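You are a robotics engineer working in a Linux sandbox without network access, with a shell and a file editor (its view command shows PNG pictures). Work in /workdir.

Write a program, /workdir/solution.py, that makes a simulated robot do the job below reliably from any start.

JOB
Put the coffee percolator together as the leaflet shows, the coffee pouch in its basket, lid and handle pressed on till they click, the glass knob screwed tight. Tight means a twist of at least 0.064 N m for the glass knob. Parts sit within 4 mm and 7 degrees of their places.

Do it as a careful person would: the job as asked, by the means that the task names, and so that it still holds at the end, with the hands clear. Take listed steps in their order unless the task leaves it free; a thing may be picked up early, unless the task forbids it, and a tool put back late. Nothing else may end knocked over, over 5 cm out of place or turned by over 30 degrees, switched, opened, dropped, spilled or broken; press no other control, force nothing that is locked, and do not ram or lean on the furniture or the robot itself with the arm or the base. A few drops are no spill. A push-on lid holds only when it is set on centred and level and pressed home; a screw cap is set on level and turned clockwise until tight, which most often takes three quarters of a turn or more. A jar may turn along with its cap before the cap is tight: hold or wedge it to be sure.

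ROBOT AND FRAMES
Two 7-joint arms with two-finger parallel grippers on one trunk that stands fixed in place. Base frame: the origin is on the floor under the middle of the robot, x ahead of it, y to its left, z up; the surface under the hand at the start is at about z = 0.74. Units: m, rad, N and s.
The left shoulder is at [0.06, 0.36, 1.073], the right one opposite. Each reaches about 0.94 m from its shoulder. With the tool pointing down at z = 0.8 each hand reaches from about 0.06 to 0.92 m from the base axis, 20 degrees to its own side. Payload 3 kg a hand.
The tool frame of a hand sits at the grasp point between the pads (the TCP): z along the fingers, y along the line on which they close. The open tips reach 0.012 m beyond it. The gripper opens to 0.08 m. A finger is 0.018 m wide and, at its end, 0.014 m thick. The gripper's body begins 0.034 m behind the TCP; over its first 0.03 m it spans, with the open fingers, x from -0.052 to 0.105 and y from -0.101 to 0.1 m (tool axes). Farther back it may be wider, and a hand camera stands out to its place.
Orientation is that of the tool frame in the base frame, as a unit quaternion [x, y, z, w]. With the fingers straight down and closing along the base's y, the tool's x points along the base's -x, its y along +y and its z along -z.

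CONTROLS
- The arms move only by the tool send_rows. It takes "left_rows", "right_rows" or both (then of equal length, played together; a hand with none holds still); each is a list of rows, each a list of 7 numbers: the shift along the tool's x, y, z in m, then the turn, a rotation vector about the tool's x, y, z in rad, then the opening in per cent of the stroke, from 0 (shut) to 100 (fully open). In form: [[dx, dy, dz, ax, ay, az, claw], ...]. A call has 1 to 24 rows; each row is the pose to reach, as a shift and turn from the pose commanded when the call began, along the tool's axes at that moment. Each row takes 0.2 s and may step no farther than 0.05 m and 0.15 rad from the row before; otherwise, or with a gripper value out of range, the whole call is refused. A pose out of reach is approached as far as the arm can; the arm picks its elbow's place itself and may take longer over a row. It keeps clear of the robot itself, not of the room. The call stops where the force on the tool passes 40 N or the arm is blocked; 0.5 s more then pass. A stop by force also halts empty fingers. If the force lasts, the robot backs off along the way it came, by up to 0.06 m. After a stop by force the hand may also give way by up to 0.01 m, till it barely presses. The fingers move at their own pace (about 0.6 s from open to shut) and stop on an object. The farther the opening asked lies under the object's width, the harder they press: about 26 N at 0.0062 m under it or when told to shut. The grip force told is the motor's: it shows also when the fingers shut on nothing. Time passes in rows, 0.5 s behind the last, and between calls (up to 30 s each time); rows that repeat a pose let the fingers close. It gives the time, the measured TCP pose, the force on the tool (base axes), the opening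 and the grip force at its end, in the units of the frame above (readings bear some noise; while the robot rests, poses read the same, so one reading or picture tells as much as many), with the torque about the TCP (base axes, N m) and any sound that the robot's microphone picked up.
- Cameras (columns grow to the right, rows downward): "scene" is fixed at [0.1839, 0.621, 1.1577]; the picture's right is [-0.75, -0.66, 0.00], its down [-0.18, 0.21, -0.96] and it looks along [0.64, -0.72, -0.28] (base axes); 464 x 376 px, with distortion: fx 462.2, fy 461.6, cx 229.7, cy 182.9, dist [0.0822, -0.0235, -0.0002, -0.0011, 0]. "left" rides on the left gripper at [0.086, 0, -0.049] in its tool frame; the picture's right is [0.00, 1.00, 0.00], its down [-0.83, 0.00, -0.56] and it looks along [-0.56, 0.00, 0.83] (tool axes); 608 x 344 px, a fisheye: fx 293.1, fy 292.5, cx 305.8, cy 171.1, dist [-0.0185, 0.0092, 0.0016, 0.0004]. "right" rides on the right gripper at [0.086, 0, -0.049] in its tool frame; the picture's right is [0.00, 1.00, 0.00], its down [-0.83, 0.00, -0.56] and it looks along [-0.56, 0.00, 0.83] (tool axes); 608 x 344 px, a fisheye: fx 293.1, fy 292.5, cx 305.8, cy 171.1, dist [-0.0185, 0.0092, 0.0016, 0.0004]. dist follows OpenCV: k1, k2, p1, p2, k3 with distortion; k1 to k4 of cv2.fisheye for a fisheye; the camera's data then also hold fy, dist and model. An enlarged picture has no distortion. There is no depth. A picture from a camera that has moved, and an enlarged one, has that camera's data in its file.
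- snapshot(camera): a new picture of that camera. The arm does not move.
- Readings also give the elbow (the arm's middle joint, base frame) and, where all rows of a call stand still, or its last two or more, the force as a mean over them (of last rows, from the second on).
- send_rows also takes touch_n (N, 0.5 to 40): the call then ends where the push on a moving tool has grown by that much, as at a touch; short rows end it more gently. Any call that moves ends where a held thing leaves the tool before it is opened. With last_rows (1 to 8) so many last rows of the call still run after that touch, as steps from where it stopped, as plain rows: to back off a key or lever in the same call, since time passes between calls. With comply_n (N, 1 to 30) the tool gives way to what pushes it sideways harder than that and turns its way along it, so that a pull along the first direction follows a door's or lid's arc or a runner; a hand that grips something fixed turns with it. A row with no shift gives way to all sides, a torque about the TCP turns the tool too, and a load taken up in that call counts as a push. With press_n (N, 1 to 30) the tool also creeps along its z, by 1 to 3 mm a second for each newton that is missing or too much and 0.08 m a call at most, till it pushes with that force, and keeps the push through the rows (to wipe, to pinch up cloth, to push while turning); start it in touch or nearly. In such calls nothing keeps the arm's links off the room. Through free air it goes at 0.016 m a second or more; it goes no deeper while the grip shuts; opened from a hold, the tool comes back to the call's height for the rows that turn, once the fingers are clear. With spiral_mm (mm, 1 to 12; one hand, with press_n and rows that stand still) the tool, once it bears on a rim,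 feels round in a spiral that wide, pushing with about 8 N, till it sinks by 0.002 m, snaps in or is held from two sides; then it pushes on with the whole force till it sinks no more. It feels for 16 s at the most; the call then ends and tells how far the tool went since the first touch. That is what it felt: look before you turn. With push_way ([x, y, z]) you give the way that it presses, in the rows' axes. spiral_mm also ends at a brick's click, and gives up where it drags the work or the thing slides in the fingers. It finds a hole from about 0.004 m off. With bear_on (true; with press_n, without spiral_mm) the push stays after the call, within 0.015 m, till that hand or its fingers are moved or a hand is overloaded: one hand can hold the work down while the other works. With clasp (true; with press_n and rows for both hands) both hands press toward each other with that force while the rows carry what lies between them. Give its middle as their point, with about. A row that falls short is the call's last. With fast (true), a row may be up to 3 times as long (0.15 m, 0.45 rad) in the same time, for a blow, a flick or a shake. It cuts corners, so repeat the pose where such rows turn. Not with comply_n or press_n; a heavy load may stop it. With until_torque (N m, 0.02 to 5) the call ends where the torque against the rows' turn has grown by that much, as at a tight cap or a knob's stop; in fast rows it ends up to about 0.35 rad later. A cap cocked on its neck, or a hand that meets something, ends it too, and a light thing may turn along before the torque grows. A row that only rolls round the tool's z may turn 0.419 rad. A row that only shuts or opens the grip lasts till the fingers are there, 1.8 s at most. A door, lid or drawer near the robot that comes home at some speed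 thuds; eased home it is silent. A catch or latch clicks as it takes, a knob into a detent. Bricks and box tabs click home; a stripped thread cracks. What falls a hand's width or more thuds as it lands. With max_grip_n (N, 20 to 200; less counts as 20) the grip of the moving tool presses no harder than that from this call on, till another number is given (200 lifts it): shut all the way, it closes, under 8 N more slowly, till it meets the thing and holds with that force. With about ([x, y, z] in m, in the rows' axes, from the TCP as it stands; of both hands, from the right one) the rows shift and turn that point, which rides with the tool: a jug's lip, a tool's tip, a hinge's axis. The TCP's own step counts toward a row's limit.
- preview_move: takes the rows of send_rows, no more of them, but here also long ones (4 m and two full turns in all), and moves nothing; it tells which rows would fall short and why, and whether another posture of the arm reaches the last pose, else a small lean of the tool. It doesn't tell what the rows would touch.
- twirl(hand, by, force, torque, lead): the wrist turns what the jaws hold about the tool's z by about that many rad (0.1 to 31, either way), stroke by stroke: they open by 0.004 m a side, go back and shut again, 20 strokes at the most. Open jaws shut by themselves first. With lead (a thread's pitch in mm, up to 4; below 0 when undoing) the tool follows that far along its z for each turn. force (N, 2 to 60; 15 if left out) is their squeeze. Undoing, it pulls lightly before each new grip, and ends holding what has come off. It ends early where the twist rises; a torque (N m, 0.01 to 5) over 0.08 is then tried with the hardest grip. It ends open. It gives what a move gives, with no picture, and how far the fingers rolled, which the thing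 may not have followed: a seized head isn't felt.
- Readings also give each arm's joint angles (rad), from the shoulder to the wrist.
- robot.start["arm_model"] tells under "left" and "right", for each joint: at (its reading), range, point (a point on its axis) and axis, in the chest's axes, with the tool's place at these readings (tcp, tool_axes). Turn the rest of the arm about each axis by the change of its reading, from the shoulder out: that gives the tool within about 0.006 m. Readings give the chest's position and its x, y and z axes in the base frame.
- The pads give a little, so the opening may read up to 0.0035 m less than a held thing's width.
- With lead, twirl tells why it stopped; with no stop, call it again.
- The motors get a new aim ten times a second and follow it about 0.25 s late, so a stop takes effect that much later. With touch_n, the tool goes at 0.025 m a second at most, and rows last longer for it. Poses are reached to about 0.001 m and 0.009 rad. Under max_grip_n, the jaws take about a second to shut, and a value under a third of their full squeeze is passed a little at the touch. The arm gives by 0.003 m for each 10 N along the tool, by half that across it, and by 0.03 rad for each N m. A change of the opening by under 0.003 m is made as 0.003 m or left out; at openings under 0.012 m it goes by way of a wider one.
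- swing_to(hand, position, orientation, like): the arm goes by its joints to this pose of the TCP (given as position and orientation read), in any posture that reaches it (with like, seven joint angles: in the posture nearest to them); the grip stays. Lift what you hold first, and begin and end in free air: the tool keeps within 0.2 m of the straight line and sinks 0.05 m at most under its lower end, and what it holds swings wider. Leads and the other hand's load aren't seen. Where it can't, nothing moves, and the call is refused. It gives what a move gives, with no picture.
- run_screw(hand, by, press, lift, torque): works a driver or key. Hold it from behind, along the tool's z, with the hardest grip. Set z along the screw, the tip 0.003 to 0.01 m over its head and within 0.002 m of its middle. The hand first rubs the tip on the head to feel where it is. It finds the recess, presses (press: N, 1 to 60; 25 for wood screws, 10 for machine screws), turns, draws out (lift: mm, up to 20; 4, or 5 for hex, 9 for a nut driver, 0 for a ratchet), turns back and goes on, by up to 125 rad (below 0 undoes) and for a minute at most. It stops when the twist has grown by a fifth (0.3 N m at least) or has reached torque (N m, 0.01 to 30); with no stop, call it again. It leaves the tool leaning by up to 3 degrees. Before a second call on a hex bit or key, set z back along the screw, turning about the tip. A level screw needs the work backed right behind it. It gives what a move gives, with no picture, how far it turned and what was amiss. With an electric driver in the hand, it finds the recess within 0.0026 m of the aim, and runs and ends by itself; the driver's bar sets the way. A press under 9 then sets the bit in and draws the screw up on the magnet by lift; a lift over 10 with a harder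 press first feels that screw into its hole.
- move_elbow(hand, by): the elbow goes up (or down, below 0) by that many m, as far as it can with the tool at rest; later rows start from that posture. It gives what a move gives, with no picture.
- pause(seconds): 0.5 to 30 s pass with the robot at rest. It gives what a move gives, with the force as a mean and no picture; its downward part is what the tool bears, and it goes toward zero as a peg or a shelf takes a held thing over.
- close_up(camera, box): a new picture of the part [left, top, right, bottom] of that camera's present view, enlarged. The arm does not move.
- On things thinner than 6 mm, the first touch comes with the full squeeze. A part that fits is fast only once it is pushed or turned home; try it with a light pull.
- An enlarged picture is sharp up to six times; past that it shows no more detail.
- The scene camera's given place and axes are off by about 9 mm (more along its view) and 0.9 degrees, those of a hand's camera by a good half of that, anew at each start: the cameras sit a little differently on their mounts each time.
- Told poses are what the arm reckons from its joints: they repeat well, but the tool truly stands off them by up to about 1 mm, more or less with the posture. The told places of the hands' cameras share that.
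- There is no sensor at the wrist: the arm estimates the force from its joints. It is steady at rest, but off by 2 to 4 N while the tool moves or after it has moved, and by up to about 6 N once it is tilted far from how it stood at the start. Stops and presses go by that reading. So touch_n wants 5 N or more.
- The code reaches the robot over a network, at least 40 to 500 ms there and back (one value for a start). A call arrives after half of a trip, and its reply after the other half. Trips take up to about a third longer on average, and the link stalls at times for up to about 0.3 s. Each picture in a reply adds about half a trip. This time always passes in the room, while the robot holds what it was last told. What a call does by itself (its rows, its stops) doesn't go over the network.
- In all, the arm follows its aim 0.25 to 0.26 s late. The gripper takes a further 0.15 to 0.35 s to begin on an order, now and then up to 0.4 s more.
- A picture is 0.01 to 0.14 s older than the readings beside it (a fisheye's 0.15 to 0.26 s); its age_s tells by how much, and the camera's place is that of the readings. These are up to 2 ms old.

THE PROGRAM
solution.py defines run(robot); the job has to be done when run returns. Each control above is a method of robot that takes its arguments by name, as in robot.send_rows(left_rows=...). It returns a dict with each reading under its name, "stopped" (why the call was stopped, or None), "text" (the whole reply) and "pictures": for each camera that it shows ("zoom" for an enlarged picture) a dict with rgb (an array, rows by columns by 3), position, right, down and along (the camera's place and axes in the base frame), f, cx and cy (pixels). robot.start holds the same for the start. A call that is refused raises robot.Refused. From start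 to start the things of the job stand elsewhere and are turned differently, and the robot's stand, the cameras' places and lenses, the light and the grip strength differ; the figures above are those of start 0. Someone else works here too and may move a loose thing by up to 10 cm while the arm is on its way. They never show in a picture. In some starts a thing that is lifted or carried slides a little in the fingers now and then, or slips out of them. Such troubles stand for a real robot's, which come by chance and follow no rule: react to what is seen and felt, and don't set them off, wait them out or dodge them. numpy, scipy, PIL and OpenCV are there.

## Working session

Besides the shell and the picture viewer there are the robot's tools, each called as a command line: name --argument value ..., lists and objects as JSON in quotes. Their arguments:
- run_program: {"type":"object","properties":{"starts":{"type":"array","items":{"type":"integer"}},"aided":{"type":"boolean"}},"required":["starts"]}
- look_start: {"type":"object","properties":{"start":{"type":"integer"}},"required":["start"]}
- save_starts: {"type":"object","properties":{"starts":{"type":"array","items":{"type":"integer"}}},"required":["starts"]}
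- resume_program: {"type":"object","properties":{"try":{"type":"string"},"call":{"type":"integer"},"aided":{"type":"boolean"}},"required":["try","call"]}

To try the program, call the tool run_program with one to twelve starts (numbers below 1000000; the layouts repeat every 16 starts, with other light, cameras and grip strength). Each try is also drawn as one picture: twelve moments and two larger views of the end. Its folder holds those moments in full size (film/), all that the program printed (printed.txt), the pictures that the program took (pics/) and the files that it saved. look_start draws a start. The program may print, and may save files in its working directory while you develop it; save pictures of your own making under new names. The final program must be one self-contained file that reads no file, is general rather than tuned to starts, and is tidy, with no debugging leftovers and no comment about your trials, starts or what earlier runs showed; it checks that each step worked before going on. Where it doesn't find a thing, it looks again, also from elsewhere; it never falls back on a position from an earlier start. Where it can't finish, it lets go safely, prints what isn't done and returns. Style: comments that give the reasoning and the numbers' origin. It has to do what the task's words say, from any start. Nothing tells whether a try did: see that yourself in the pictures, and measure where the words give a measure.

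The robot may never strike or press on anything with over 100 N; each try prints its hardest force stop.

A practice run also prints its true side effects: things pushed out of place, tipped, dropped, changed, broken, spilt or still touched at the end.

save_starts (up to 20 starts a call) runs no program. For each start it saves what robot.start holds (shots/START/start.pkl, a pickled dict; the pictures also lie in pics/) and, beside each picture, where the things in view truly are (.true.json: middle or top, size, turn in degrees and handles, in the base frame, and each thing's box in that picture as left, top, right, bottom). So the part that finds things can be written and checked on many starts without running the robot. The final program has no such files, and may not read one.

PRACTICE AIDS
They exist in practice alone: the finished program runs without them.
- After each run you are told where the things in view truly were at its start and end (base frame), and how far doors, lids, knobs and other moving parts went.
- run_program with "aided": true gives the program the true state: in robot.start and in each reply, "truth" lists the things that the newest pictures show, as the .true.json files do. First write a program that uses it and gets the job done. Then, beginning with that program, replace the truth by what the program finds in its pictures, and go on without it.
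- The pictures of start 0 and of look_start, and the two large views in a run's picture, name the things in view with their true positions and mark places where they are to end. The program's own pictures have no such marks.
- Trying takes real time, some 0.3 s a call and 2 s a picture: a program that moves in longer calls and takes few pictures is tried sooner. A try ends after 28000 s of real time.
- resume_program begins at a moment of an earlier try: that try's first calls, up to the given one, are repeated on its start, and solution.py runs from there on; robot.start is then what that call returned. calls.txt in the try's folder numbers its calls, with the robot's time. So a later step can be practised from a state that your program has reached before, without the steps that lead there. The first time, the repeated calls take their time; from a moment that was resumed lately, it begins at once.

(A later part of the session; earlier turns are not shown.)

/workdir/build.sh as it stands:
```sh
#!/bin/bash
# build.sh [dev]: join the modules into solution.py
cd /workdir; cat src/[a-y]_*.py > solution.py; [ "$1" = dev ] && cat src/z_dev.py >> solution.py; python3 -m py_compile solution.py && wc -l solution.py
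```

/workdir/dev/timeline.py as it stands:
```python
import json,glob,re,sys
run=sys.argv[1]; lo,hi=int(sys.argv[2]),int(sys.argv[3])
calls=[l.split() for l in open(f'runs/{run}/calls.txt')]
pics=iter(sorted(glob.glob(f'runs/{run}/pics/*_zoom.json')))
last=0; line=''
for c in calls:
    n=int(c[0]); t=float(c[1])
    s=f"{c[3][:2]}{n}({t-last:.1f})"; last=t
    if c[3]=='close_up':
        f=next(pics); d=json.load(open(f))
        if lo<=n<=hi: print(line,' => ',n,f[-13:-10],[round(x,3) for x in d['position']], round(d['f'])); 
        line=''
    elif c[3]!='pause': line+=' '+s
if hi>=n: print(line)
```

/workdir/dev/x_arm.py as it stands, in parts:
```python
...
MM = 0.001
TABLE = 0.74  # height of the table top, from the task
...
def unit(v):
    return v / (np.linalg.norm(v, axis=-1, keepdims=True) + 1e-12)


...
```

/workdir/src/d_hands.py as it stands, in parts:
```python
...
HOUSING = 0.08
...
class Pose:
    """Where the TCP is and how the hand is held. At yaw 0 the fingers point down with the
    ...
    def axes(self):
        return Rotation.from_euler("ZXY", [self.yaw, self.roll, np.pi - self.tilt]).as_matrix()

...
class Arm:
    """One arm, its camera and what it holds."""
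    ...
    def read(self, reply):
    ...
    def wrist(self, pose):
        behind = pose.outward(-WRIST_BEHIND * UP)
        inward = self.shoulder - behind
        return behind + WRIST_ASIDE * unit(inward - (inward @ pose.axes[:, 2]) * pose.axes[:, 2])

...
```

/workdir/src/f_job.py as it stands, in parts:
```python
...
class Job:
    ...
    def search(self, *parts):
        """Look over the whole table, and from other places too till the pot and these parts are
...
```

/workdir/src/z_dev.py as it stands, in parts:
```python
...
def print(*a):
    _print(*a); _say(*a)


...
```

```bash
cd /workdir && cat > /tmp/t.py <<'EOF'
exec(open('/workdir/dev/vt.py').read())
rows=[]
for f in glob.glob('/workdir/runs/077_*/dev.txt'):
    for l in open(f):
        m=re.search(r'FOREARM (\w+) clear (\S+) housing off \[(.*?)\] tilt (\S+) \[(.*?)\]',l)
        if m and float(m[4])<-50:
            arm=Arm(FakeRobot,m[1]); e=np.array(m[3].split(),float)*MM; P=np.array(m[5].split(),float)
            zs=[]
            for yaw in np.radians([70,95]):
                pose=Pose(P,yaw,np.radians(float(m[4]))); w=arm.wrist(pose)
                h=w+HOUSING*arm.side*unit(np.cross(unit(arm.shoulder-w),pose.axes[:,2]))+e; zs.append(h)
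            rows.append((min(z[2] for z in zs)-.055-TABLE,*np.round(zs[0],3),f[-16:-8]))
rows.sort(); print(len(rows)); [print(np.round(r[:4],3),r[4]) for r in rows[:6]]
EOF
python3 /tmp/t.py; grep -h "crash" runs/*/dev.txt | wc -l; sed -n '/def put_handle/,$p' src/f_job.py
```

```text
153
[-0.065  0.61   0.147  0.74 ] start323
[-0.064  0.61   0.147  0.741] start323
[-0.059  0.575  0.097  0.746] start321
[-0.057  0.575  0.097  0.747] start321
[-0.056  0.486  0.127  0.756] start324
[-0.055  0.599  0.14   0.751] start327
1
    def put_handle(self, arm):
        """With the hand level, down onto the pin."""
        yaw = self.handle_yaw()
        self.go(arm, self.before_pin(arm, yaw))
        self.hold_pot()
        for _ in range(3):
            pin = self.find_pin(arm, yaw)
            self.measure_load(arm)
            # If it hasn't gone 6 mm down the pin, it stands on top of it and has to feel round.
            if self.lower(arm, pin, PIN.height, 0.0, 2 * MM) > PIN.height - 6 * MM:
                arm.send([arm.pose] * 4, press_n=12, spiral_mm=4, push_way=(-arm.hold.axis).tolist())
            if arm.held().foot[2] - pin[2] < PIN.height - 6 * MM:
                break
            arm.rise(pin[2] + 0.045 - arm.held().foot[2])
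        else:
            raise Mishap("the handle doesn't go onto the pin")
        # The smooth wood slides in the grip at about 20 N, so the shut fingers press on its top.
        over = arm.pose.moved((HANDLE.shape.height + arm.hold.foot[0] + 0.02) * UP)
        arm.release()
        if not self.clicked():
            arm.follow([over], 0.02)
            arm.set_jaws(0.0)
            self.press_home(arm)
        arm.follow([over, over.moved(0.06 * heading(yaw))], 0.02)
        if not self.clicked():
            raise Mishap("the handle doesn't click home")

    # -- the steps

    def prepare(self, pot):
        """Calibrate the cameras on the pot, and bring it to where both hands work at it."""
        near, far = self.by_nearness()
        if not near.calibrated:
            self.calibrate(near)
        self.place_pot()
        if not far.calibrated:
            self.calibrate(far)
        self.search(pot, *STEPS)  # with the calibrated cameras, and every part, lest one pass for a stranger
        self.table.strangers = Relief(self.table.walls, 0.0)

    def fit(self, part):
        """Bring the part into its place, going on from wherever an earlier try has left it."""
        table, arm = self.table, self.by_nearness()[0]
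        if part not in table.fitted:
            if self.place_pot():
                self.search(part)
            if part is KNOB and self.clear_sweep():
                self.search(part)
            arm = self.fetch(part)
        elif part in (LID, HANDLE) and not self.clicked():  # it only dropped into place
            arm, yaw = (self.right, self.handle_yaw()) if part is HANDLE else (arm, arm.pose.yaw)
            self.regrip(arm, part, table.seat(part), yaw)
            table.fitted.remove(part)
        if arm.part:
            {LID: self.put_lid, KNOB: self.put_knob, HANDLE: self.put_handle}.get(part, self.thread)(arm)
            table.fitted.append(part)
        if part is KNOB:
            self.screw(arm)
        if not self.is_seated(arm, part):
            raise Mishap(f"the {part.name} doesn't sit in its place")

    def clear_off(self):
        """Empty the hands and park them."""
        for arm in self.arms:
            try:
                if arm.part:
                    self.set_down(arm, arm.taken, arm.taken.position, lambda after: True)
            except Mishap:  # it is gone, or it rests on something: more moves would only drag it
                arm.part = None
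            # Shut jaws open only a little, since they may be inside the basket or the pot.
            width = arm.width + 0.008 if arm.opening == 0 else arm.width
            arm.set_jaws(np.clip(width, 0.03, 0.08))
        for arm in self.arms:
            self.park(arm)

    def step(self, action, part):
        """Do something with a part. After a mishap all is looked at anew, since what was known
        may be the cause. Tells whether it is done."""
        self.left.clicked = self.right.clicked = False
        for tries in range(12):
            try:
                self.clear_off()
                if tries or not self.table.sure_of(part):
                    self.search(part)
                if tries and action == self.fit and not self.table.sure_of(part):
                    self.look_in_pot(part)
                action(part)
                return True
            except self.troubles as trouble:
                print(f"Trouble: {trouble}.")
        return False

    def withdraw(self):
        """Leave the hands empty and clear, whatever has happened."""
        for _ in range(3):
            try:
                return self.clear_off()
            except self.troubles as trouble:
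                print(f"Trouble: {trouble}.")

    def run(self):
        left = list(STEPS)
        if self.step(self.prepare, POT):
            # The far parts come first: only while the stem is loose is there a rake for them.
            for part in self.table.outliers():
                self.step(self.draw_in, part)
            while left and self.step(self.fit, left[0]):
                del left[0]
        self.withdraw()
        print(f"Not fitted: {', '.join(part.name for part in left)}." if left else "The percolator is put together.")


def run(robot):
    Job(robot).run()
```

```bash
cd /workdir && grep -n "def handle_yaw" -A6 src/f_job.py; sed -i 's/np.radians(\[70,95\])/np.radians([-108,-84])/' /tmp/t.py && python3 /tmp/t.py
```

```text
528:    def handle_yaw(self):
529-        """The level hand fits the handle from up to 45 degrees off the way the pin faces."""
530-        return self.table.yaw + np.clip(wrap(HANDLE_YAW - self.table.yaw), -0.8, 0.8)
531-
532-    def put_handle(self, arm):
533-        """With the hand level, down onto the pin."""
534-        yaw = self.handle_yaw()
153
[ 0.084  0.426 -0.282  0.882] start324
[ 0.086  0.536 -0.269  0.885] start323
[ 0.087  0.536 -0.268  0.886] start323
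[ 0.09   0.503 -0.318  0.888] start321
[ 0.091  0.503 -0.318  0.89 ] start321
[ 0.094  0.525 -0.272  0.892] start327
```

```bash
cd /workdir && ./build.sh && python3 dev/lint.py && diff dev/solution_072.py solution.py; cp solution.py dev/solution_078.py; rm -rf dev/src_078; cp -r src dev/src_078
```

```text
1871 solution.py
unused ['_', '__init__']
undefined []
blue {'redness', 'light'}
cool {'redness', 'light'}
pale {'redness'}
dark {'redness'}
brown {'warmth'}
long []
575a576,577
> # By the pictures the forearm ends in a housing this far beside the wrist, toward the other arm.
> HOUSING = 0.08
651c653,654
< # The under side of a ball as thick as the forearm.
---
> # The under side of a ball as thick as the forearm: its radius of 55 mm, and 15 mm for how the
> # wrist shifts with the elbow's place.
716c719,721
<         balls = [wrist + FOREARM + k * 0.06 * unit(self.shoulder - wrist) for k in range(4)]
---
>         back = unit(self.shoulder - wrist)
>         housing = wrist + HOUSING * self.side * unit(np.cross(back, pose.axes[:, 2]))
>         balls = [end + FOREARM + k * 0.06 * back for end in (wrist, housing) for k in range(4)]
1520c1525,1526
<         the hand that is near enough."""
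---
>         the hand that is near enough. If it is caught between the pot and another part, move that
>         part now and the pot the next time round."""
1525a1532,1534
>         def free_but_for_pot(after):
>             return part is POT or after.without(POT).grasp(part)
> 
1531c1540,1541
<             elif not (self.unblock(part, rakes) or strokes and self.move_aside([STEM], rakes)):
---
>             elif not (self.unblock(part, rakes) or strokes and self.move_aside([STEM], rakes)
>                       or not free_but_for_pot(table) and self.unblock(part, free_but_for_pot)):
```

run_program --starts '[336,337,338,339,340,341,342,343,344,345,346,347]'

```text
start 336: the program ran to its end; ended at 1095 s after 512 calls; force stops 0; side effects: none; picture: runs/078_start336/film.png
truly, at the start (base frame, m): percolator pot middle [0.68, -0.021, 0.809], turned 46.0 degrees; pump stem middle [0.736, 0.21, 0.811], turned 137.0 degrees; basket spring middle [0.709, 0.136, 0.749], turned 103.0 degrees; coffee basket middle [0.864, 0.112, 0.76], turned -179.0 degrees; coffee pouch middle [0.848, 0.255, 0.753], turned 118.0 degrees; spreader plate middle [0.619, -0.358, 0.748], turned 165.0 degrees; percolator lid middle [0.758, -0.317, 0.756], turned -27.0 degrees; glass knob middle [0.704, -0.452, 0.756], turned 92.0 degrees; wooden handle middle [0.854, -0.064, 0.753], turned 90.0 degrees
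truly, at the end (base frame, m): percolator pot middle [0.684, -0.016, 0.809], turned -104.0 degrees; pump stem middle [0.683, -0.018, 0.815], turned 72.0 degrees; basket spring middle [0.683, -0.019, 0.815], turned 4.0 degrees; coffee basket middle [0.683, -0.018, 0.844], turned -147.0 degrees; coffee pouch middle [0.683, -0.019, 0.84], turned 62.0 degrees; spreader plate middle [0.683, -0.019, 0.872], turned -66.0 degrees; percolator lid middle [0.683, -0.018, 0.887], turned 98.0 degrees; glass knob middle [0.683, -0.018, 0.913], turned -7.0 degrees; wooden handle middle [0.662, -0.101, 0.817], turned -127.0 degrees; burner grate middle [0.735, 0.728, 0.965], turned 0.0 degrees; burner cap middle [0.734, 0.728, 0.954], turned 0.0 degrees
truly, parts that move: red gift box left inner wall turns from 90 (shut) to 0 (open) degrees: -0 at the start, -0 to -0 on the way, -0 at the end; red gift box left wall top turns from 90 (shut) to 0 (open) degrees: -0 at the start, -0 to -0 on the way, -0 at the end; red gift box left outer wall turns from 90 (shut) to 0 (open) degrees: -0 at the start, -0 to -0 on the way, -0 at the end; red gift box left back ear turns from 90 (shut) to 0 (open) degrees: 0 at the start, 0 to 0 on the way, 0 at the end; red gift box left front ear turns from 90 (shut) to 0 (open) degrees: -0 at the start, -0 to -0 on the way, -0 at the end; red gift box left lid wing turns from 90 (shut) to 0 (open) degrees: 0 at the start, 0 to 0 on the way, 0 at the end
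Trouble: the fingers shut on 0 mm, which isn't the knob.
The percolator is put together.

start 337: the program ran to its end; ended at 862 s after 461 calls; force stops 0; side effects: none; picture: runs/078_start337/film.png
truly, at the start (base frame, m): percolator pot middle [0.771, -0.012, 0.809], turned -47.0 degrees; pump stem middle [0.598, 0.026, 0.811], turned -23.0 degrees; basket spring middle [0.733, 0.147, 0.749], turned -54.0 degrees; coffee basket middle [0.619, 0.191, 0.76], turned 45.0 degrees; coffee pouch middle [0.847, 0.199, 0.753], turned 144.0 degrees; spreader plate middle [0.721, -0.269, 0.748], turned 118.0 degrees; percolator lid middle [0.902, -0.393, 0.756], turned 2.0 degrees; glass knob middle [0.736, -0.395, 0.756], turned 19.0 degrees; wooden handle middle [0.618, -0.224, 0.753], turned 80.0 degrees
truly, at the end (base frame, m): percolator pot middle [0.699, -0.056, 0.809], turned -126.0 degrees; pump stem middle [0.698, -0.057, 0.815], turned 63.0 degrees; basket spring middle [0.698, -0.058, 0.815], turned 110.0 degrees; coffee basket middle [0.698, -0.057, 0.844], turned 119.0 degrees; coffee pouch middle [0.698, -0.057, 0.84], turned 151.0 degrees; spreader plate middle [0.699, -0.057, 0.872], turned -15.0 degrees; percolator lid middle [0.698, -0.058, 0.887], turned -167.0 degrees; glass knob middle [0.698, -0.058, 0.913], turned -13.0 degrees; wooden handle middle [0.648, -0.128, 0.817], turned -103.0 degrees; burner grate middle [0.735, 0.728, 0.965], turned 0.0 degrees; burner cap middle [0.734, 0.728, 0.954], turned 0.0 degrees
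truly, parts that move: red gift box left inner wall turns from 90 (shut) to 0 (open) degrees: -0 at the start, -0 to -0 on the way, -0 at the end; red gift box left lid wing turns from 90 (shut) to 0 (open) degrees: 0 at the start, 0 to 0 on the way, 0 at the end; red gift box left wall top turns from 90 (shut) to 0 (open) degrees: -0 at the start, -0 to -0 on the way, -0 at the end; red gift box left back ear turns from 90 (shut) to 0 (open) degrees: 0 at the start, 0 to 0 on the way, 0 at the end; red gift box left outer wall turns from 90 (shut) to 0 (open) degrees: -0 at the start, -0 to -0 on the way, -0 at the end
The percolator is put together.

start 338: the program ran to its end; ended at 1383 s after 670 calls; force stops 0; side effects: none; picture: runs/078_start338/film.png
truly, at the start (base frame, m): percolator pot middle [0.695, -0.063, 0.809], turned -7.0 degrees; pump stem middle [0.767, 0.091, 0.811], turned -100.0 degrees; basket spring middle [0.845, -0.007, 0.749], turned -70.0 degrees; coffee basket middle [0.691, 0.241, 0.76], turned -136.0 degrees; coffee pouch middle [0.606, 0.067, 0.753], turned -77.0 degrees; spreader plate middle [0.807, -0.446, 0.748], turned 122.0 degrees; percolator lid middle [0.812, -0.249, 0.756], turned 86.0 degrees; glass knob middle [0.712, -0.261, 0.756], turned 53.0 degrees; wooden handle middle [0.616, -0.388, 0.753], turned -23.0 degrees; burner grate middle [0.735, 0.728, 0.965], turned 0.0 degrees; burner cap middle [0.734, 0.728, 0.954], turned 0.0 degrees
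truly, at the end (base frame, m): percolator pot middle [0.623, -0.115, 0.809], turned -109.0 degrees; pump stem middle [0.621, -0.118, 0.815], turned 87.0 degrees; basket spring middle [0.621, -0.118, 0.815], turned 6.0 degrees; coffee basket middle [0.621, -0.118, 0.844], turned -140.0 degrees; coffee pouch middle [0.623, -0.118, 0.84], turned -62.0 degrees; spreader plate middle [0.622, -0.118, 0.872], turned -2.0 degrees; percolator lid middle [0.622, -0.117, 0.887], turned -39.0 degrees; glass knob middle [0.622, -0.117, 0.913], turned 170.0 degrees; wooden handle middle [0.594, -0.198, 0.817], turned -109.0 degrees; burner grate middle [0.735, 0.728, 0.965], turned 0.0 degrees; burner cap middle [0.734, 0.728, 0.954], turned 0.0 degrees
truly, parts that move: red gift box left inner wall turns from 90 (shut) to 0 (open) degrees: -0 at the start, -0 to -0 on the way, -0 at the end; red gift box left wall top turns from 90 (shut) to 0 (open) degrees: -0 at the start, -0 to -0 on the way, -0 at the end; red gift box left back ear turns from 90 (shut) to 0 (open) degrees: 0 at the start, 0 to 0 on the way, 0 at the end; red gift box left lid wing turns from 90 (shut) to 0 (open) degrees: 0 at the start, 0 to 0 on the way, 0 at the end; red gift box left outer wall turns from 90 (shut) to 0 (open) degrees: -0 at the start, -0 to -0 on the way, -0 at the end; red gift box left front ear turns from 90 (shut) to 0 (open) degrees: -0 at the start, -0 to -0 on the way, -0 at the end
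Trouble: the pot is not in the fingers.
Trouble: the fingers shut on 0 mm, which isn't the spring.
The percolator is put together.

start 339: the program ran to its end; ended at 871 s after 461 calls; force stops 0; side effects: none; picture: runs/078_start339/film.png
truly, at the start (base frame, m): percolator pot middle [0.779, 0.019, 0.809], turned 57.0 degrees; pump stem middle [0.604, -0.047, 0.811], turned 18.0 degrees; basket spring middle [0.625, 0.034, 0.749], turned -47.0 degrees; coffee basket middle [0.629, 0.247, 0.76], turned -44.0 degrees; coffee pouch middle [0.795, 0.218, 0.753], turned 143.0 degrees; spreader plate middle [0.705, -0.161, 0.748], turned -9.0 degrees; percolator lid middle [0.762, -0.299, 0.756], turned -98.0 degrees; glass knob middle [0.896, -0.346, 0.756], turned 52.0 degrees; wooden handle middle [0.707, -0.429, 0.753], turned -19.0 degrees
truly, at the end (base frame, m): percolator pot middle [0.72, -0.016, 0.809], turned -105.0 degrees; pump stem middle [0.721, -0.018, 0.815], turned 92.0 degrees; basket spring middle [0.72, -0.019, 0.815], turned -42.0 degrees; coffee basket middle [0.721, -0.018, 0.844], turned -46.0 degrees; coffee pouch middle [0.721, -0.02, 0.84], turned 70.0 degrees; spreader plate middle [0.72, -0.019, 0.872], turned 24.0 degrees; percolator lid middle [0.72, -0.019, 0.887], turned 18.0 degrees; glass knob middle [0.72, -0.019, 0.913], turned -78.0 degrees; wooden handle middle [0.698, -0.102, 0.817], turned -106.0 degrees; burner grate middle [0.735, 0.728, 0.965], turned 0.0 degrees; burner cap middle [0.734, 0.728, 0.954], turned 0.0 degrees
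truly, parts that move: red gift box left inner wall turns from 90 (shut) to 0 (open) degrees: -0 at the start, -0 to -0 on the way, -0 at the end; red gift box left wall top turns from 90 (shut) to 0 (open) degrees: -0 at the start, -0 to -0 on the way, -0 at the end; red gift box left back ear turns from 90 (shut) to 0 (open) degrees: 0 at the start, 0 to 0 on the way, 0 at the end; red gift box left outer wall turns from 90 (shut) to 0 (open) degrees: -0 at the start, -0 to -0 on the way, -0 at the end; red gift box left front ear turns from 90 (shut) to 0 (open) degrees: -0 at the start, -0 to -0 on the way, -0 at the end
The percolator is put together.

start 340: the program ran to its end; ended at 825 s after 457 calls; force stops 0; side effects: none; picture: runs/078_start340/film.png
truly, at the start (base frame, m): percolator pot middle [0.781, -0.215, 0.809], turned -10.0 degrees; pump stem middle [0.863, 0.062, 0.811], turned -56.0 degrees; basket spring middle [0.59, -0.131, 0.749], turned -64.0 degrees; coffee basket middle [0.747, 0.126, 0.76], turned 137.0 degrees; coffee pouch middle [0.663, -0.021, 0.753], turned -105.0 degrees; spreader plate middle [0.595, -0.246, 0.748], turned 136.0 degrees; percolator lid middle [0.742, -0.4, 0.756], turned -24.0 degrees; glass knob middle [0.746, -0.534, 0.756], turned -154.0 degrees; wooden handle middle [0.616, -0.552, 0.753], turned -5.0 degrees
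truly, at the end (base frame, m): percolator pot middle [0.622, 0.097, 0.809], turned -90.0 degrees; pump stem middle [0.623, 0.093, 0.815], turned -170.0 degrees; basket spring middle [0.623, 0.093, 0.815], turned 159.0 degrees; coffee basket middle [0.623, 0.093, 0.844], turned -143.0 degrees; coffee pouch middle [0.624, 0.094, 0.84], turned 21.0 degrees; spreader plate middle [0.623, 0.093, 0.872], turned -20.0 degrees; percolator lid middle [0.622, 0.094, 0.887], turned -165.0 degrees; glass knob middle [0.622, 0.094, 0.913], turned -163.0 degrees; wooden handle middle [0.622, 0.008, 0.817], turned -103.0 degrees; burner grate middle [0.735, 0.628, 0.965], turned 0.0 degrees; burner cap middle [0.734, 0.628, 0.954], turned 0.0 degrees
truly, parts that move: red gift box left inner wall turns from 90 (shut) to 0 (open) degrees: -0 at the start, -0 to -0 on the way, -0 at the end; red gift box left wall top turns from 90 (shut) to 0 (open) degrees: -0 at the start, -0 to -0 on the way, -0 at the end; red gift box left outer wall turns from 90 (shut) to 0 (open) degrees: -0 at the start, -0 to -0 on the way, -0 at the end; red gift box left back ear turns from 90 (shut) to 0 (open) degrees: 0 at the start, 0 to 0 on the way, 0 at the end; red gift box left front ear turns from 90 (shut) to 0 (open) degrees: -0 at the start, -0 to -0 on the way, -0 at the end
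The percolator is put together.

start 341: the program ran to its end; ended at 2685 s after 926 calls; force stops 0; side effects: none; picture: runs/078_start341/film.png
truly, at the start (base frame, m): percolator pot middle [0.789, -0.115, 0.809], turned -93.0 degrees; pump stem middle [0.63, -0.112, 0.811], turned -76.0 degrees; basket spring middle [0.8, 0.018, 0.749], turned 2.0 degrees; coffee basket middle [0.681, 0.313, 0.76], turned -149.0 degrees; coffee pouch middle [0.751, 0.169, 0.753], turned -146.0 degrees; spreader plate middle [0.671, -0.335, 0.748], turned 2.0 degrees; percolator lid middle [0.797, -0.354, 0.756], turned -89.0 degrees; glass knob middle [0.69, -0.471, 0.756], turned 88.0 degrees; wooden handle middle [0.634, -0.219, 0.753], turned -49.0 degrees
truly, at the end (base frame, m): percolator pot middle [0.63, 0.061, 0.809], turned -91.0 degrees; pump stem middle [0.524, -0.158, 0.746], turned -45.0 degrees; basket spring middle [0.811, 0.224, 0.749], turned -44.0 degrees; coffee basket middle [0.681, 0.313, 0.76], turned -149.0 degrees; coffee pouch middle [0.751, 0.169, 0.753], turned -146.0 degrees; spreader plate middle [0.671, -0.335, 0.748], turned 2.0 degrees; percolator lid middle [0.797, -0.354, 0.756], turned -89.0 degrees; glass knob middle [0.69, -0.471, 0.756], turned 88.0 degrees; wooden handle middle [0.634, -0.219, 0.753], turned -49.0 degrees; burner grate middle [0.735, 0.728, 0.965], turned 0.0 degrees; burner cap middle [0.734, 0.728, 0.954], turned 0.0 degrees
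truly, parts that move: red gift box left inner wall turns from 90 (shut) to 0 (open) degrees: -0 at the start, -0 to -0 on the way, -0 at the end; red gift box left wall top turns from 90 (shut) to 0 (open) degrees: -0 at the start, -0 to -0 on the way, -0 at the end
Trouble: the spring is not in the fingers.
Trouble: the fingers shut on 0 mm, which isn't the spring.
Trouble: the stem is not in the fingers.
Trouble: the stem is not where it was seen.
Trouble: no hand gets at the stem.
Trouble: no hand gets at the stem.
Trouble: no hand gets at the stem.
Trouble: no hand gets at the stem.
Trouble: no hand gets at the stem.
Trouble: no hand gets at the stem.
Trouble: the stem is not where it was seen.
Trouble: the stem is nowhere to be seen.
Trouble: the stem is nowhere to be seen.
Trouble: no hand gets at the stem.
Not fitted: stem, spring, basket, pouch, plate, lid, knob, handle.

start 342: the program ran to its end; ended at 953 s after 467 calls; force stops 0; side effects: none; picture: runs/078_start342/film.png
truly, at the start (base frame, m): percolator pot middle [0.671, 0.03, 0.809], turned 85.0 degrees; pump stem middle [0.792, -0.066, 0.811], turned -2.0 degrees; basket spring middle [0.775, 0.097, 0.749], turned 19.0 degrees; coffee basket middle [0.646, 0.275, 0.76], turned 10.0 degrees; coffee pouch middle [0.762, 0.289, 0.753], turned 131.0 degrees; spreader plate middle [0.669, -0.404, 0.748], turned -159.0 degrees; percolator lid middle [0.743, -0.27, 0.756], turned -96.0 degrees; glass knob middle [0.699, -0.148, 0.756], turned -117.0 degrees; wooden handle middle [0.863, -0.189, 0.753], turned -135.0 degrees
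truly, at the end (base frame, m): percolator pot middle [0.673, 0.034, 0.809], turned -104.0 degrees; pump stem middle [0.673, 0.032, 0.815], turned 105.0 degrees; basket spring middle [0.673, 0.031, 0.815], turned -11.0 degrees; coffee basket middle [0.673, 0.032, 0.844], turned -90.0 degrees; coffee pouch middle [0.673, 0.031, 0.84], turned 32.0 degrees; spreader plate middle [0.673, 0.032, 0.872], turned -56.0 degrees; percolator lid middle [0.673, 0.032, 0.887], turned -8.0 degrees; glass knob middle [0.673, 0.032, 0.913], turned 25.0 degrees; wooden handle middle [0.653, -0.051, 0.817], turned -128.0 degrees; burner grate middle [0.735, 0.728, 0.965], turned 0.0 degrees; burner cap middle [0.734, 0.728, 0.954], turned 0.0 degrees
truly, parts that move: red gift box left inner wall turns from 90 (shut) to 0 (open) degrees: -0 at the start, -0 to -0 on the way, -0 at the end; red gift box left wall top turns from 90 (shut) to 0 (open) degrees: -0 at the start, -0 to -0 on the way, -0 at the end; red gift box left back ear turns from 90 (shut) to 0 (open) degrees: 0 at the start, 0 to 0 on the way, 0 at the end; red gift box left outer wall turns from 90 (shut) to 0 (open) degrees: -0 at the start, -0 to -0 on the way, -0 at the end; red gift box left front ear turns from 90 (shut) to 0 (open) degrees: -0 at the start, -0 to -0 on the way, -0 at the end
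Trouble: the handle is not where it was seen.
The percolator is put together.

start 343: the program ran to its end; ended at 1148 s after 599 calls; force stops 0; side effects: none; picture: runs/078_start343/film.png
truly, at the start (base frame, m): percolator pot middle [0.782, -0.105, 0.809], turned -79.0 degrees; pump stem middle [0.856, 0.126, 0.811], turned -125.0 degrees; basket spring middle [0.722, 0.105, 0.749], turned 158.0 degrees; coffee basket middle [0.704, 0.195, 0.76], turned -118.0 degrees; coffee pouch middle [0.602, 0.075, 0.753], turned 88.0 degrees; spreader plate middle [0.781, -0.289, 0.748], turned -136.0 degrees; percolator lid middle [0.735, -0.471, 0.756], turned -158.0 degrees; glass knob middle [0.627, -0.324, 0.756], turned 131.0 degrees; wooden handle middle [0.624, -0.14, 0.753], turned -53.0 degrees
truly, at the end (base frame, m): percolator pot middle [0.678, -0.013, 0.809], turned -104.0 degrees; pump stem middle [0.678, -0.015, 0.815], turned -71.0 degrees; basket spring middle [0.677, -0.015, 0.815], turned 165.0 degrees; coffee basket middle [0.678, -0.015, 0.844], turned -103.0 degrees; coffee pouch middle [0.676, -0.014, 0.84], turned -131.0 degrees; spreader plate middle [0.678, -0.015, 0.872], turned -10.0 degrees; percolator lid middle [0.678, -0.016, 0.887], turned 118.0 degrees; glass knob middle [0.678, -0.016, 0.913], turned 155.0 degrees; wooden handle middle [0.657, -0.099, 0.817], turned -80.0 degrees; burner grate middle [0.735, 0.728, 0.965], turned 0.0 degrees; burner cap middle [0.734, 0.728, 0.954], turned 0.0 degrees
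truly, parts that move: red gift box left inner wall turns from 90 (shut) to 0 (open) degrees: -0 at the start, -0 to -0 on the way, -0 at the end; red gift box left wall top turns from 90 (shut) to 0 (open) degrees: -0 at the start, -0 to -0 on the way, -0 at the end; red gift box left outer wall turns from 90 (shut) to 0 (open) degrees: -0 at the start, -0 to -0 on the way, -0 at the end; red gift box left back ear turns from 90 (shut) to 0 (open) degrees: 0 at the start, 0 to 0 on the way, 0 at the end; red gift box left front ear turns from 90 (shut) to 0 (open) degrees: -0 at the start, -0 to -0 on the way, -0 at the end; red gift box left lid wing turns from 90 (shut) to 0 (open) degrees: 0 at the start, 0 to 0 on the way, 0 at the end
Trouble: the fingers shut on 0 mm, which isn't the plate.
Trouble: the plate is not in the fingers.
The percolator is put together.

start 344: the program ran to its end; ended at 948 s after 483 calls; force stops 0; side effects: none; picture: runs/078_start344/film.png
truly, at the start (base frame, m): percolator pot middle [0.694, -0.003, 0.809], turned -66.0 degrees; pump stem middle [0.793, 0.163, 0.811], turned 123.0 degrees; basket spring middle [0.827, -0.158, 0.749], turned -172.0 degrees; coffee basket middle [0.679, 0.17, 0.76], turned -93.0 degrees; coffee pouch middle [0.841, 0.29, 0.753], turned -142.0 degrees; spreader plate middle [0.629, -0.295, 0.748], turned 71.0 degrees; percolator lid middle [0.796, -0.316, 0.756], turned -66.0 degrees; glass knob middle [0.574, -0.155, 0.756], turned -77.0 degrees; wooden handle middle [0.737, -0.502, 0.753], turned -33.0 degrees
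truly, at the end (base frame, m): percolator pot middle [0.694, -0.012, 0.809], turned -106.0 degrees; pump stem middle [0.695, -0.015, 0.815], turned 158.0 degrees; coffee basket middle [0.695, -0.015, 0.844], turned 15.0 degrees; coffee pouch middle [0.696, -0.016, 0.84], turned -116.0 degrees; spreader plate middle [0.695, -0.014, 0.872], turned -50.0 degrees; percolator lid middle [0.694, -0.014, 0.887], turned 173.0 degrees; glass knob middle [0.694, -0.014, 0.913], turned -27.0 degrees; wooden handle middle [0.67, -0.097, 0.817], turned -106.0 degrees; burner grate middle [0.735, 0.728, 0.965], turned 0.0 degrees; burner cap middle [0.734, 0.728, 0.954], turned 0.0 degrees
truly, parts that move: red gift box left inner wall turns from 90 (shut) to 0 (open) degrees: -0 at the start, -0 to -0 on the way, -0 at the end; red gift box left wall top turns from 90 (shut) to 0 (open) degrees: -0 at the start, -0 to -0 on the way, -0 at the end; red gift box left outer wall turns from 90 (shut) to 0 (open) degrees: -0 at the start, -0 to -0 on the way, -0 at the end; red gift box left back ear turns from 90 (shut) to 0 (open) degrees: 0 at the start, 0 to 0 on the way, 0 at the end; red gift box left front ear turns from 90 (shut) to 0 (open) degrees: -0 at the start, -0 to -0 on the way, -0 at the end; red gift box left lid wing turns from 90 (shut) to 0 (open) degrees: 0 at the start, 0 to 0 on the way, 0 at the end
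The percolator is put together.

start 345: the program ran to its end; ended at 1145 s after 500 calls; force stops 0; side effects: none; picture: runs/078_start345/film.png
truly, at the start (base frame, m): percolator pot middle [0.788, 0.045, 0.809], turned -9.0 degrees; pump stem middle [0.828, -0.211, 0.811], turned -37.0 degrees; basket spring middle [0.792, 0.174, 0.749], turned -135.0 degrees; coffee basket middle [0.717, 0.289, 0.76], turned -127.0 degrees; coffee pouch middle [0.622, 0.029, 0.753], turned -172.0 degrees; spreader plate middle [0.617, -0.071, 0.748], turned -87.0 degrees; percolator lid middle [0.67, -0.409, 0.756], turned 93.0 degrees; glass knob middle [0.794, -0.382, 0.756], turned -103.0 degrees; wooden handle middle [0.697, -0.196, 0.753], turned 131.0 degrees
truly, at the end (base frame, m): percolator pot middle [0.646, 0.0, 0.809], turned -103.0 degrees; pump stem middle [0.645, -0.003, 0.815], turned 153.0 degrees; basket spring middle [0.645, -0.002, 0.815], turned -170.0 degrees; coffee basket middle [0.644, -0.003, 0.844], turned -80.0 degrees; coffee pouch middle [0.644, -0.004, 0.84], turned -36.0 degrees; spreader plate middle [0.645, -0.003, 0.872], turned 118.0 degrees; percolator lid middle [0.646, -0.002, 0.887], turned -62.0 degrees; glass knob middle [0.646, -0.002, 0.913], turned -153.0 degrees; wooden handle middle [0.626, -0.086, 0.817], turned -104.0 degrees; burner grate middle [0.735, 0.728, 0.965], turned 0.0 degrees; burner cap middle [0.734, 0.728, 0.954], turned 0.0 degrees
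truly, parts that move: red gift box left inner wall turns from 90 (shut) to 0 (open) degrees: -0 at the start, -0 to -0 on the way, -0 at the end; red gift box left wall top turns from 90 (shut) to 0 (open) degrees: -0 at the start, -0 to -0 on the way, -0 at the end; red gift box left outer wall turns from 90 (shut) to 0 (open) degrees: -0 at the start, -0 to -0 on the way, -0 at the end; red gift box left front ear turns from 90 (shut) to 0 (open) degrees: -0 at the start, -0 to -0 on the way, -0 at the end; red gift box left back ear turns from 90 (shut) to 0 (open) degrees: 0 at the start, 0 to 0 on the way, 0 at the end
Trouble: the spring is not in the fingers.
The percolator is put together.

start 346: the program ran to its end; ended at 843 s after 450 calls; force stops 0; side effects: none; picture: runs/078_start346/film.png
truly, at the start (base frame, m): percolator pot middle [0.77, -0.089, 0.809], turned -21.0 degrees; pump stem middle [0.667, 0.201, 0.811], turned 175.0 degrees; basket spring middle [0.796, 0.277, 0.749], turned -8.0 degrees; coffee basket middle [0.595, 0.006, 0.76], turned -7.0 degrees; coffee pouch middle [0.774, 0.165, 0.753], turned -74.0 degrees; spreader plate middle [0.601, -0.358, 0.748], turned 35.0 degrees; percolator lid middle [0.741, -0.312, 0.756], turned 13.0 degrees; glass knob middle [0.706, -0.439, 0.756], turned 26.0 degrees; wooden handle middle [0.843, -0.36, 0.753], turned -71.0 degrees
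truly, at the end (base frame, m): percolator pot middle [0.62, -0.167, 0.809], turned -102.0 degrees; pump stem middle [0.619, -0.17, 0.815], turned 172.0 degrees; basket spring middle [0.619, -0.17, 0.815], turned -20.0 degrees; coffee basket middle [0.619, -0.17, 0.844], turned 67.0 degrees; coffee pouch middle [0.619, -0.17, 0.84], turned -12.0 degrees; spreader plate middle [0.62, -0.17, 0.872], turned -132.0 degrees; percolator lid middle [0.619, -0.17, 0.887], turned -111.0 degrees; glass knob middle [0.619, -0.17, 0.913], turned 122.0 degrees; wooden handle middle [0.601, -0.254, 0.817], turned -112.0 degrees; burner grate middle [0.735, 0.728, 0.965], turned 0.0 degrees; burner cap middle [0.734, 0.728, 0.954], turned 0.0 degrees
truly, parts that move: red gift box left inner wall turns from 90 (shut) to 0 (open) degrees: -0 at the start, -0 to -0 on the way, -0 at the end; red gift box left wall top turns from 90 (shut) to 0 (open) degrees: -0 at the start, -0 to -0 on the way, -0 at the end; red gift box left outer wall turns from 90 (shut) to 0 (open) degrees: -0 at the start, -0 to -0 on the way, -0 at the end; red gift box left back ear turns from 90 (shut) to 0 (open) degrees: 0 at the start, 0 to 0 on the way, 0 at the end; red gift box left front ear turns from 90 (shut) to 0 (open) degrees: -0 at the start, -0 to -0 on the way, -0 at the end; red gift box left lid wing turns from 90 (shut) to 0 (open) degrees: 0 at the start, 0 to 0 on the way, 0 at the end
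Trouble: the left arm stopped: stopped in row 14 (left hand): the held thing left the tool; the commanded pose is now the measured one.
The percolator is put together.

start 347: the program ran to its end; ended at 945 s after 469 calls; force stops 0; side effects: none; picture: runs/078_start347/film.png
truly, at the start (base frame, m): percolator pot middle [0.777, -0.155, 0.809], turned -9.0 degrees; pump stem middle [0.851, 0.008, 0.811], turned -28.0 degrees; basket spring middle [0.74, -0.023, 0.749], turned -3.0 degrees; coffee basket middle [0.695, 0.085, 0.76], turned -8.0 degrees; coffee pouch middle [0.706, 0.256, 0.753], turned 151.0 degrees; spreader plate middle [0.571, -0.196, 0.748], turned -48.0 degrees; percolator lid middle [0.733, -0.318, 0.756], turned -154.0 degrees; glass knob middle [0.861, -0.426, 0.756], turned 158.0 degrees; wooden handle middle [0.695, -0.451, 0.753], turned -102.0 degrees
truly, at the end (base frame, m): percolator pot middle [0.619, -0.038, 0.809], turned -87.0 degrees; pump stem middle [0.619, -0.04, 0.815], turned -59.0 degrees; basket spring middle [0.62, -0.039, 0.815], turned 129.0 degrees; coffee basket middle [0.619, -0.039, 0.844], turned 67.0 degrees; coffee pouch middle [0.621, -0.039, 0.84], turned 156.0 degrees; spreader plate middle [0.619, -0.04, 0.872], turned 51.0 degrees; percolator lid middle [0.619, -0.04, 0.887], turned 65.0 degrees; glass knob middle [0.619, -0.04, 0.913], turned -108.0 degrees; wooden handle middle [0.623, -0.126, 0.817], turned -106.0 degrees; burner grate middle [0.735, 0.728, 0.965], turned 0.0 degrees; burner cap middle [0.734, 0.728, 0.954], turned 0.0 degrees
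truly, parts that move: red gift box left inner wall turns from 90 (shut) to 0 (open) degrees: -0 at the start, -0 to -0 on the way, -0 at the end; red gift box left wall top turns from 90 (shut) to 0 (open) degrees: -0 at the start, -0 to -0 on the way, -0 at the end; red gift box left back ear turns from 90 (shut) to 0 (open) degrees: 0 at the start, 0 to 0 on the way, 0 at the end; red gift box left lid wing turns from 90 (shut) to 0 (open) degrees: 0 at the start, 0 to 0 on the way, 0 at the end; red gift box left outer wall turns from 90 (shut) to 0 (open) degrees: -0 at the start, -0 to -0 on the way, -0 at the end; red gift box left front ear turns from 90 (shut) to 0 (open) degrees: -0 at the start, -0 to -0 on the way, -0 at the end
The percolator is put together.
```

View /workdir/runs/078_start341/film.png

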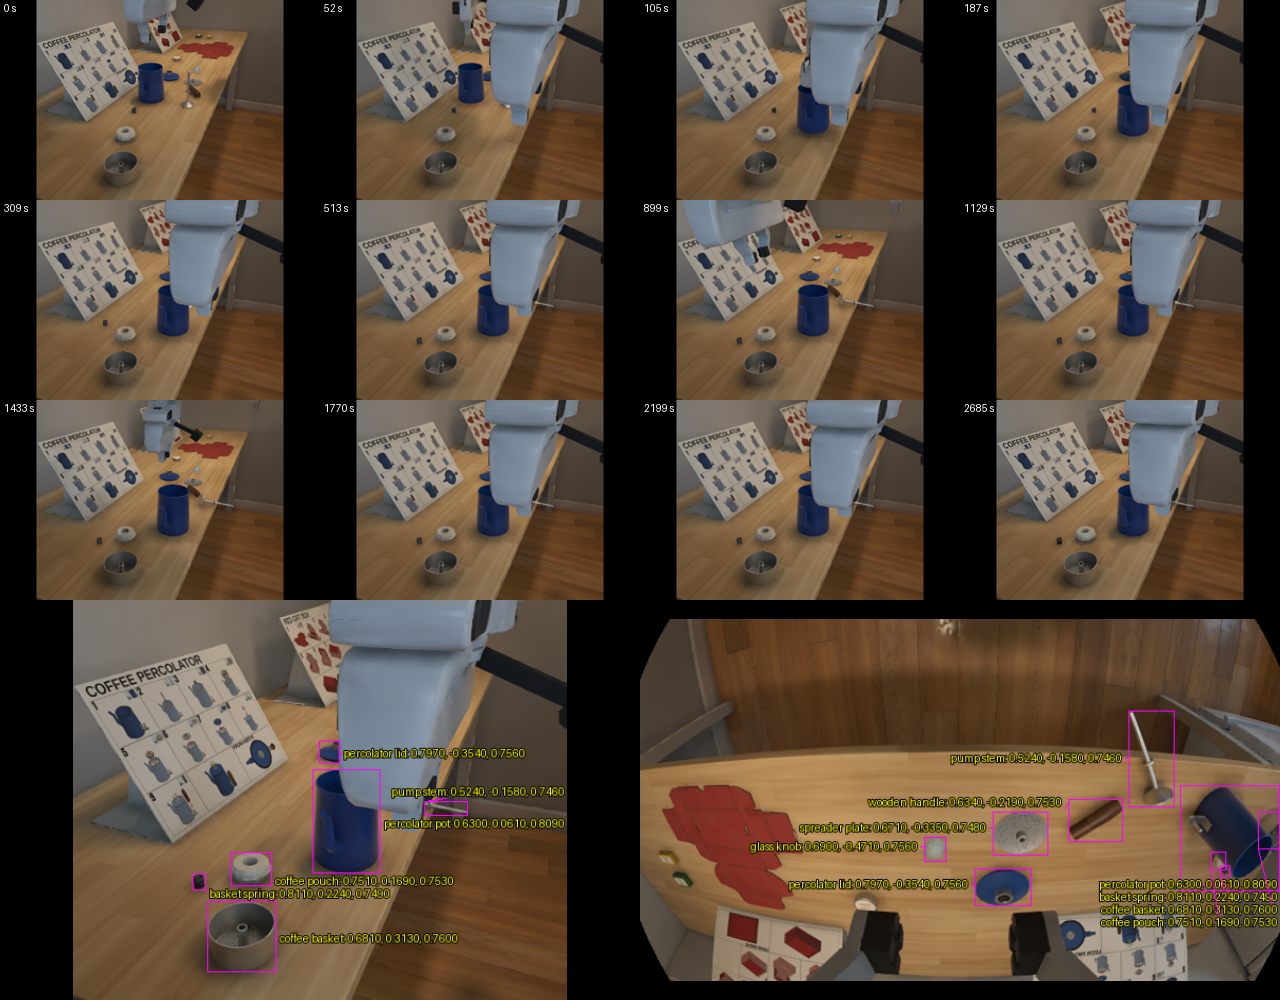

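```bash
cd /workdir; python3 dev/timeline.py 078_start341 1 420 | cut -c1-200 | awk '{ if (length($0)>62) print }' | tail -28; echo; python3 dev/timeline.py 078_start344 95 200 | cut -c1-200 | awk '{ if (length($0)>62) print }'
```

```text
 se153(5.5) se154(1.2) sw155(0.9) se156(4.9)  =>  158 191 [0.599, -0.189, 1.157] 386
 se162(11.2) sw163(1.1) se164(5.4) se165(3.0) se166(1.3)  =>  168 202 [0.805, 0.217, 0.845] 1507
 se169(1.4) se170(3.0) se171(1.4) se172(2.9) se173(0.8) se174(1.2) se175(1.3) se176(1.3) se177(0.8) se178(0.8) se179(5.5) se180(2.6) sw181(1.1) se182(5.5) se183(2.6) se184(1.2)  =>  186 222 [0.563, -0
 se187(1.4) se188(3.0) se189(1.2) se190(1.7) se191(1.2) se192(0.8) se193(5.4) se194(2.4) sw195(0.9) se196(4.2)  =>  198 235 [0.598, 0.271, 1.158] 386
 se202(5.5) se203(1.2) sw204(0.8) se205(5.0)  =>  207 245 [0.599, -0.189, 1.158] 386
 se211(14.6) sw212(0.9) se213(3.5)  =>  215 254 [0.548, 0.381, 1.157] 386
 se219(4.9) sw220(0.9) se221(5.4)  =>  223 262 [0.549, -0.08, 1.157] 386
 se227(25.3) sw228(0.8) se229(5.1)  =>  231 271 [0.627, 0.19, 1.157] 386
 se235(5.5) se236(1.6) sw237(0.9) se238(4.6)  =>  240 280 [0.629, -0.269, 1.157] 386
 se244(34.3) sw245(1.0) se246(5.5) se247(1.0)  =>  249 291 [0.572, 0.057, 1.038] 636
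 se256(5.8) se257(4.8) sw258(4.8) se259(5.6) se260(3.3) se261(2.0)  =>  263 306 [0.831, -0.332, 0.864] 612
 se264(2.9) se265(0.8) se266(5.5) se267(3.5) sw268(1.1) se269(4.2)  =>  271 315 [0.598, 0.271, 1.158] 386
 se275(5.6) se276(1.2) sw277(0.8) se278(5.8)  =>  280 324 [0.6, -0.189, 1.159] 386
 se284(15.1) sw285(1.0) se286(3.4)  =>  288 333 [0.548, 0.381, 1.158] 386
 se292(5.0) sw293(0.9) se294(5.4)  =>  296 341 [0.55, -0.079, 1.157] 386
 se300(28.7) sw301(0.9) se302(5.1)  =>  304 350 [0.627, 0.19, 1.158] 386
 se308(5.5) se309(1.6) sw310(0.9) se311(4.4)  =>  313 359 [0.629, -0.269, 1.157] 386
 se317(34.2) sw318(1.0) se319(5.4) se320(1.0)  =>  322 369 [0.573, 0.057, 1.038] 633
 se329(3.6) se330(0.9) se331(5.4) se332(4.8) sw333(4.8) se334(4.3)  =>  336 384 [0.598, 0.27, 1.157] 386
 se340(5.5) se341(1.2) sw342(0.9) se343(4.9)  =>  345 393 [0.599, -0.19, 1.157] 386
 se349(16.5) sw350(0.9) se351(3.3)  =>  353 402 [0.548, 0.381, 1.158] 386
 se357(4.9) sw358(0.9) se359(5.4)  =>  361 410 [0.549, -0.079, 1.157] 386
 se365(27.9) sw366(0.9) se367(5.0)  =>  369 419 [0.628, 0.19, 1.158] 386
 se373(5.5) se374(1.6) sw375(0.9) se376(4.4)  =>  378 428 [0.629, -0.27, 1.158] 386
 se382(34.3) sw383(1.0) se384(5.4) se385(1.0)  =>  387 438 [0.573, 0.057, 1.038] 633
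 se394(3.2) se395(0.8) se396(5.5) se397(4.8) sw398(4.7) se399(4.3)  =>  401 452 [0.598, 0.269, 1.157] 386
 se405(5.5) se406(1.2) sw407(0.9) se408(4.8)  =>  410 462 [0.599, -0.189, 1.157] 386
 se414(15.3) sw415(1.0) se416(3.4)  =>  418 470 [0.548, 0.38, 1.158] 386

 se94(1.7) se95(3.1) se96(1.4) se97(2.3) se98(0.9) se99(1.4) se100(1.3) se101(1.3) se102(1.0) se103(0.9) se104(5.6) se105(3.0) sw106(1.1) se107(5.7) se108(1.4) se109(1.6)  =>  111 139 [0.709, 0.186, 0
 se112(1.7) se113(0.9) se114(3.2) se115(1.3) se116(4.4)  =>  118 147 [0.67, -0.05, 1.085] 490
 se120(1.9) se121(1.2) se122(0.9) se123(1.1) se124(1.1) se125(0.9) se126(1.0) se127(0.9) se128(5.6) se129(5.3) se130(1.3) se131(3.0)  =>  133 163 [0.666, -0.053, 1.039] 636
 se135(1.8) se136(1.0) se137(5.6) se138(1.9) sw139(1.4) se140(5.6) se141(2.3) se142(1.0)  =>  144 176 [0.708, -0.164, 0.872] 1740
 se145(1.7) se146(3.1) se147(1.4) se148(3.9)  =>  150 182 [0.672, 0.04, 0.975] 1048
 se153(2.0) se154(1.1) se155(1.0) se156(1.1) se157(1.0) se158(0.9) se159(1.0) se160(0.9) se161(3.8) se162(1.3) se163(3.4)  =>  165 198 [0.667, 0.045, 1.038] 633
 se167(1.3) se168(1.0) se169(5.5) se170(2.0) sw171(1.4) se172(5.5) se173(1.4) se174(1.0)  =>  176 211 [0.659, 0.254, 0.89] 686
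 se177(1.7) se178(3.2) se179(1.8) se180(5.5) se181(2.4)  =>  183 218 [0.682, -0.054, 0.994] 392
 se186(2.0) se187(1.2) se188(0.9) se189(0.9) se190(1.0) se191(0.9) se192(1.0) se193(5.1) se194(1.4) se195(3.4)  =>  197 233 [0.671, -0.089, 1.038] 717
```

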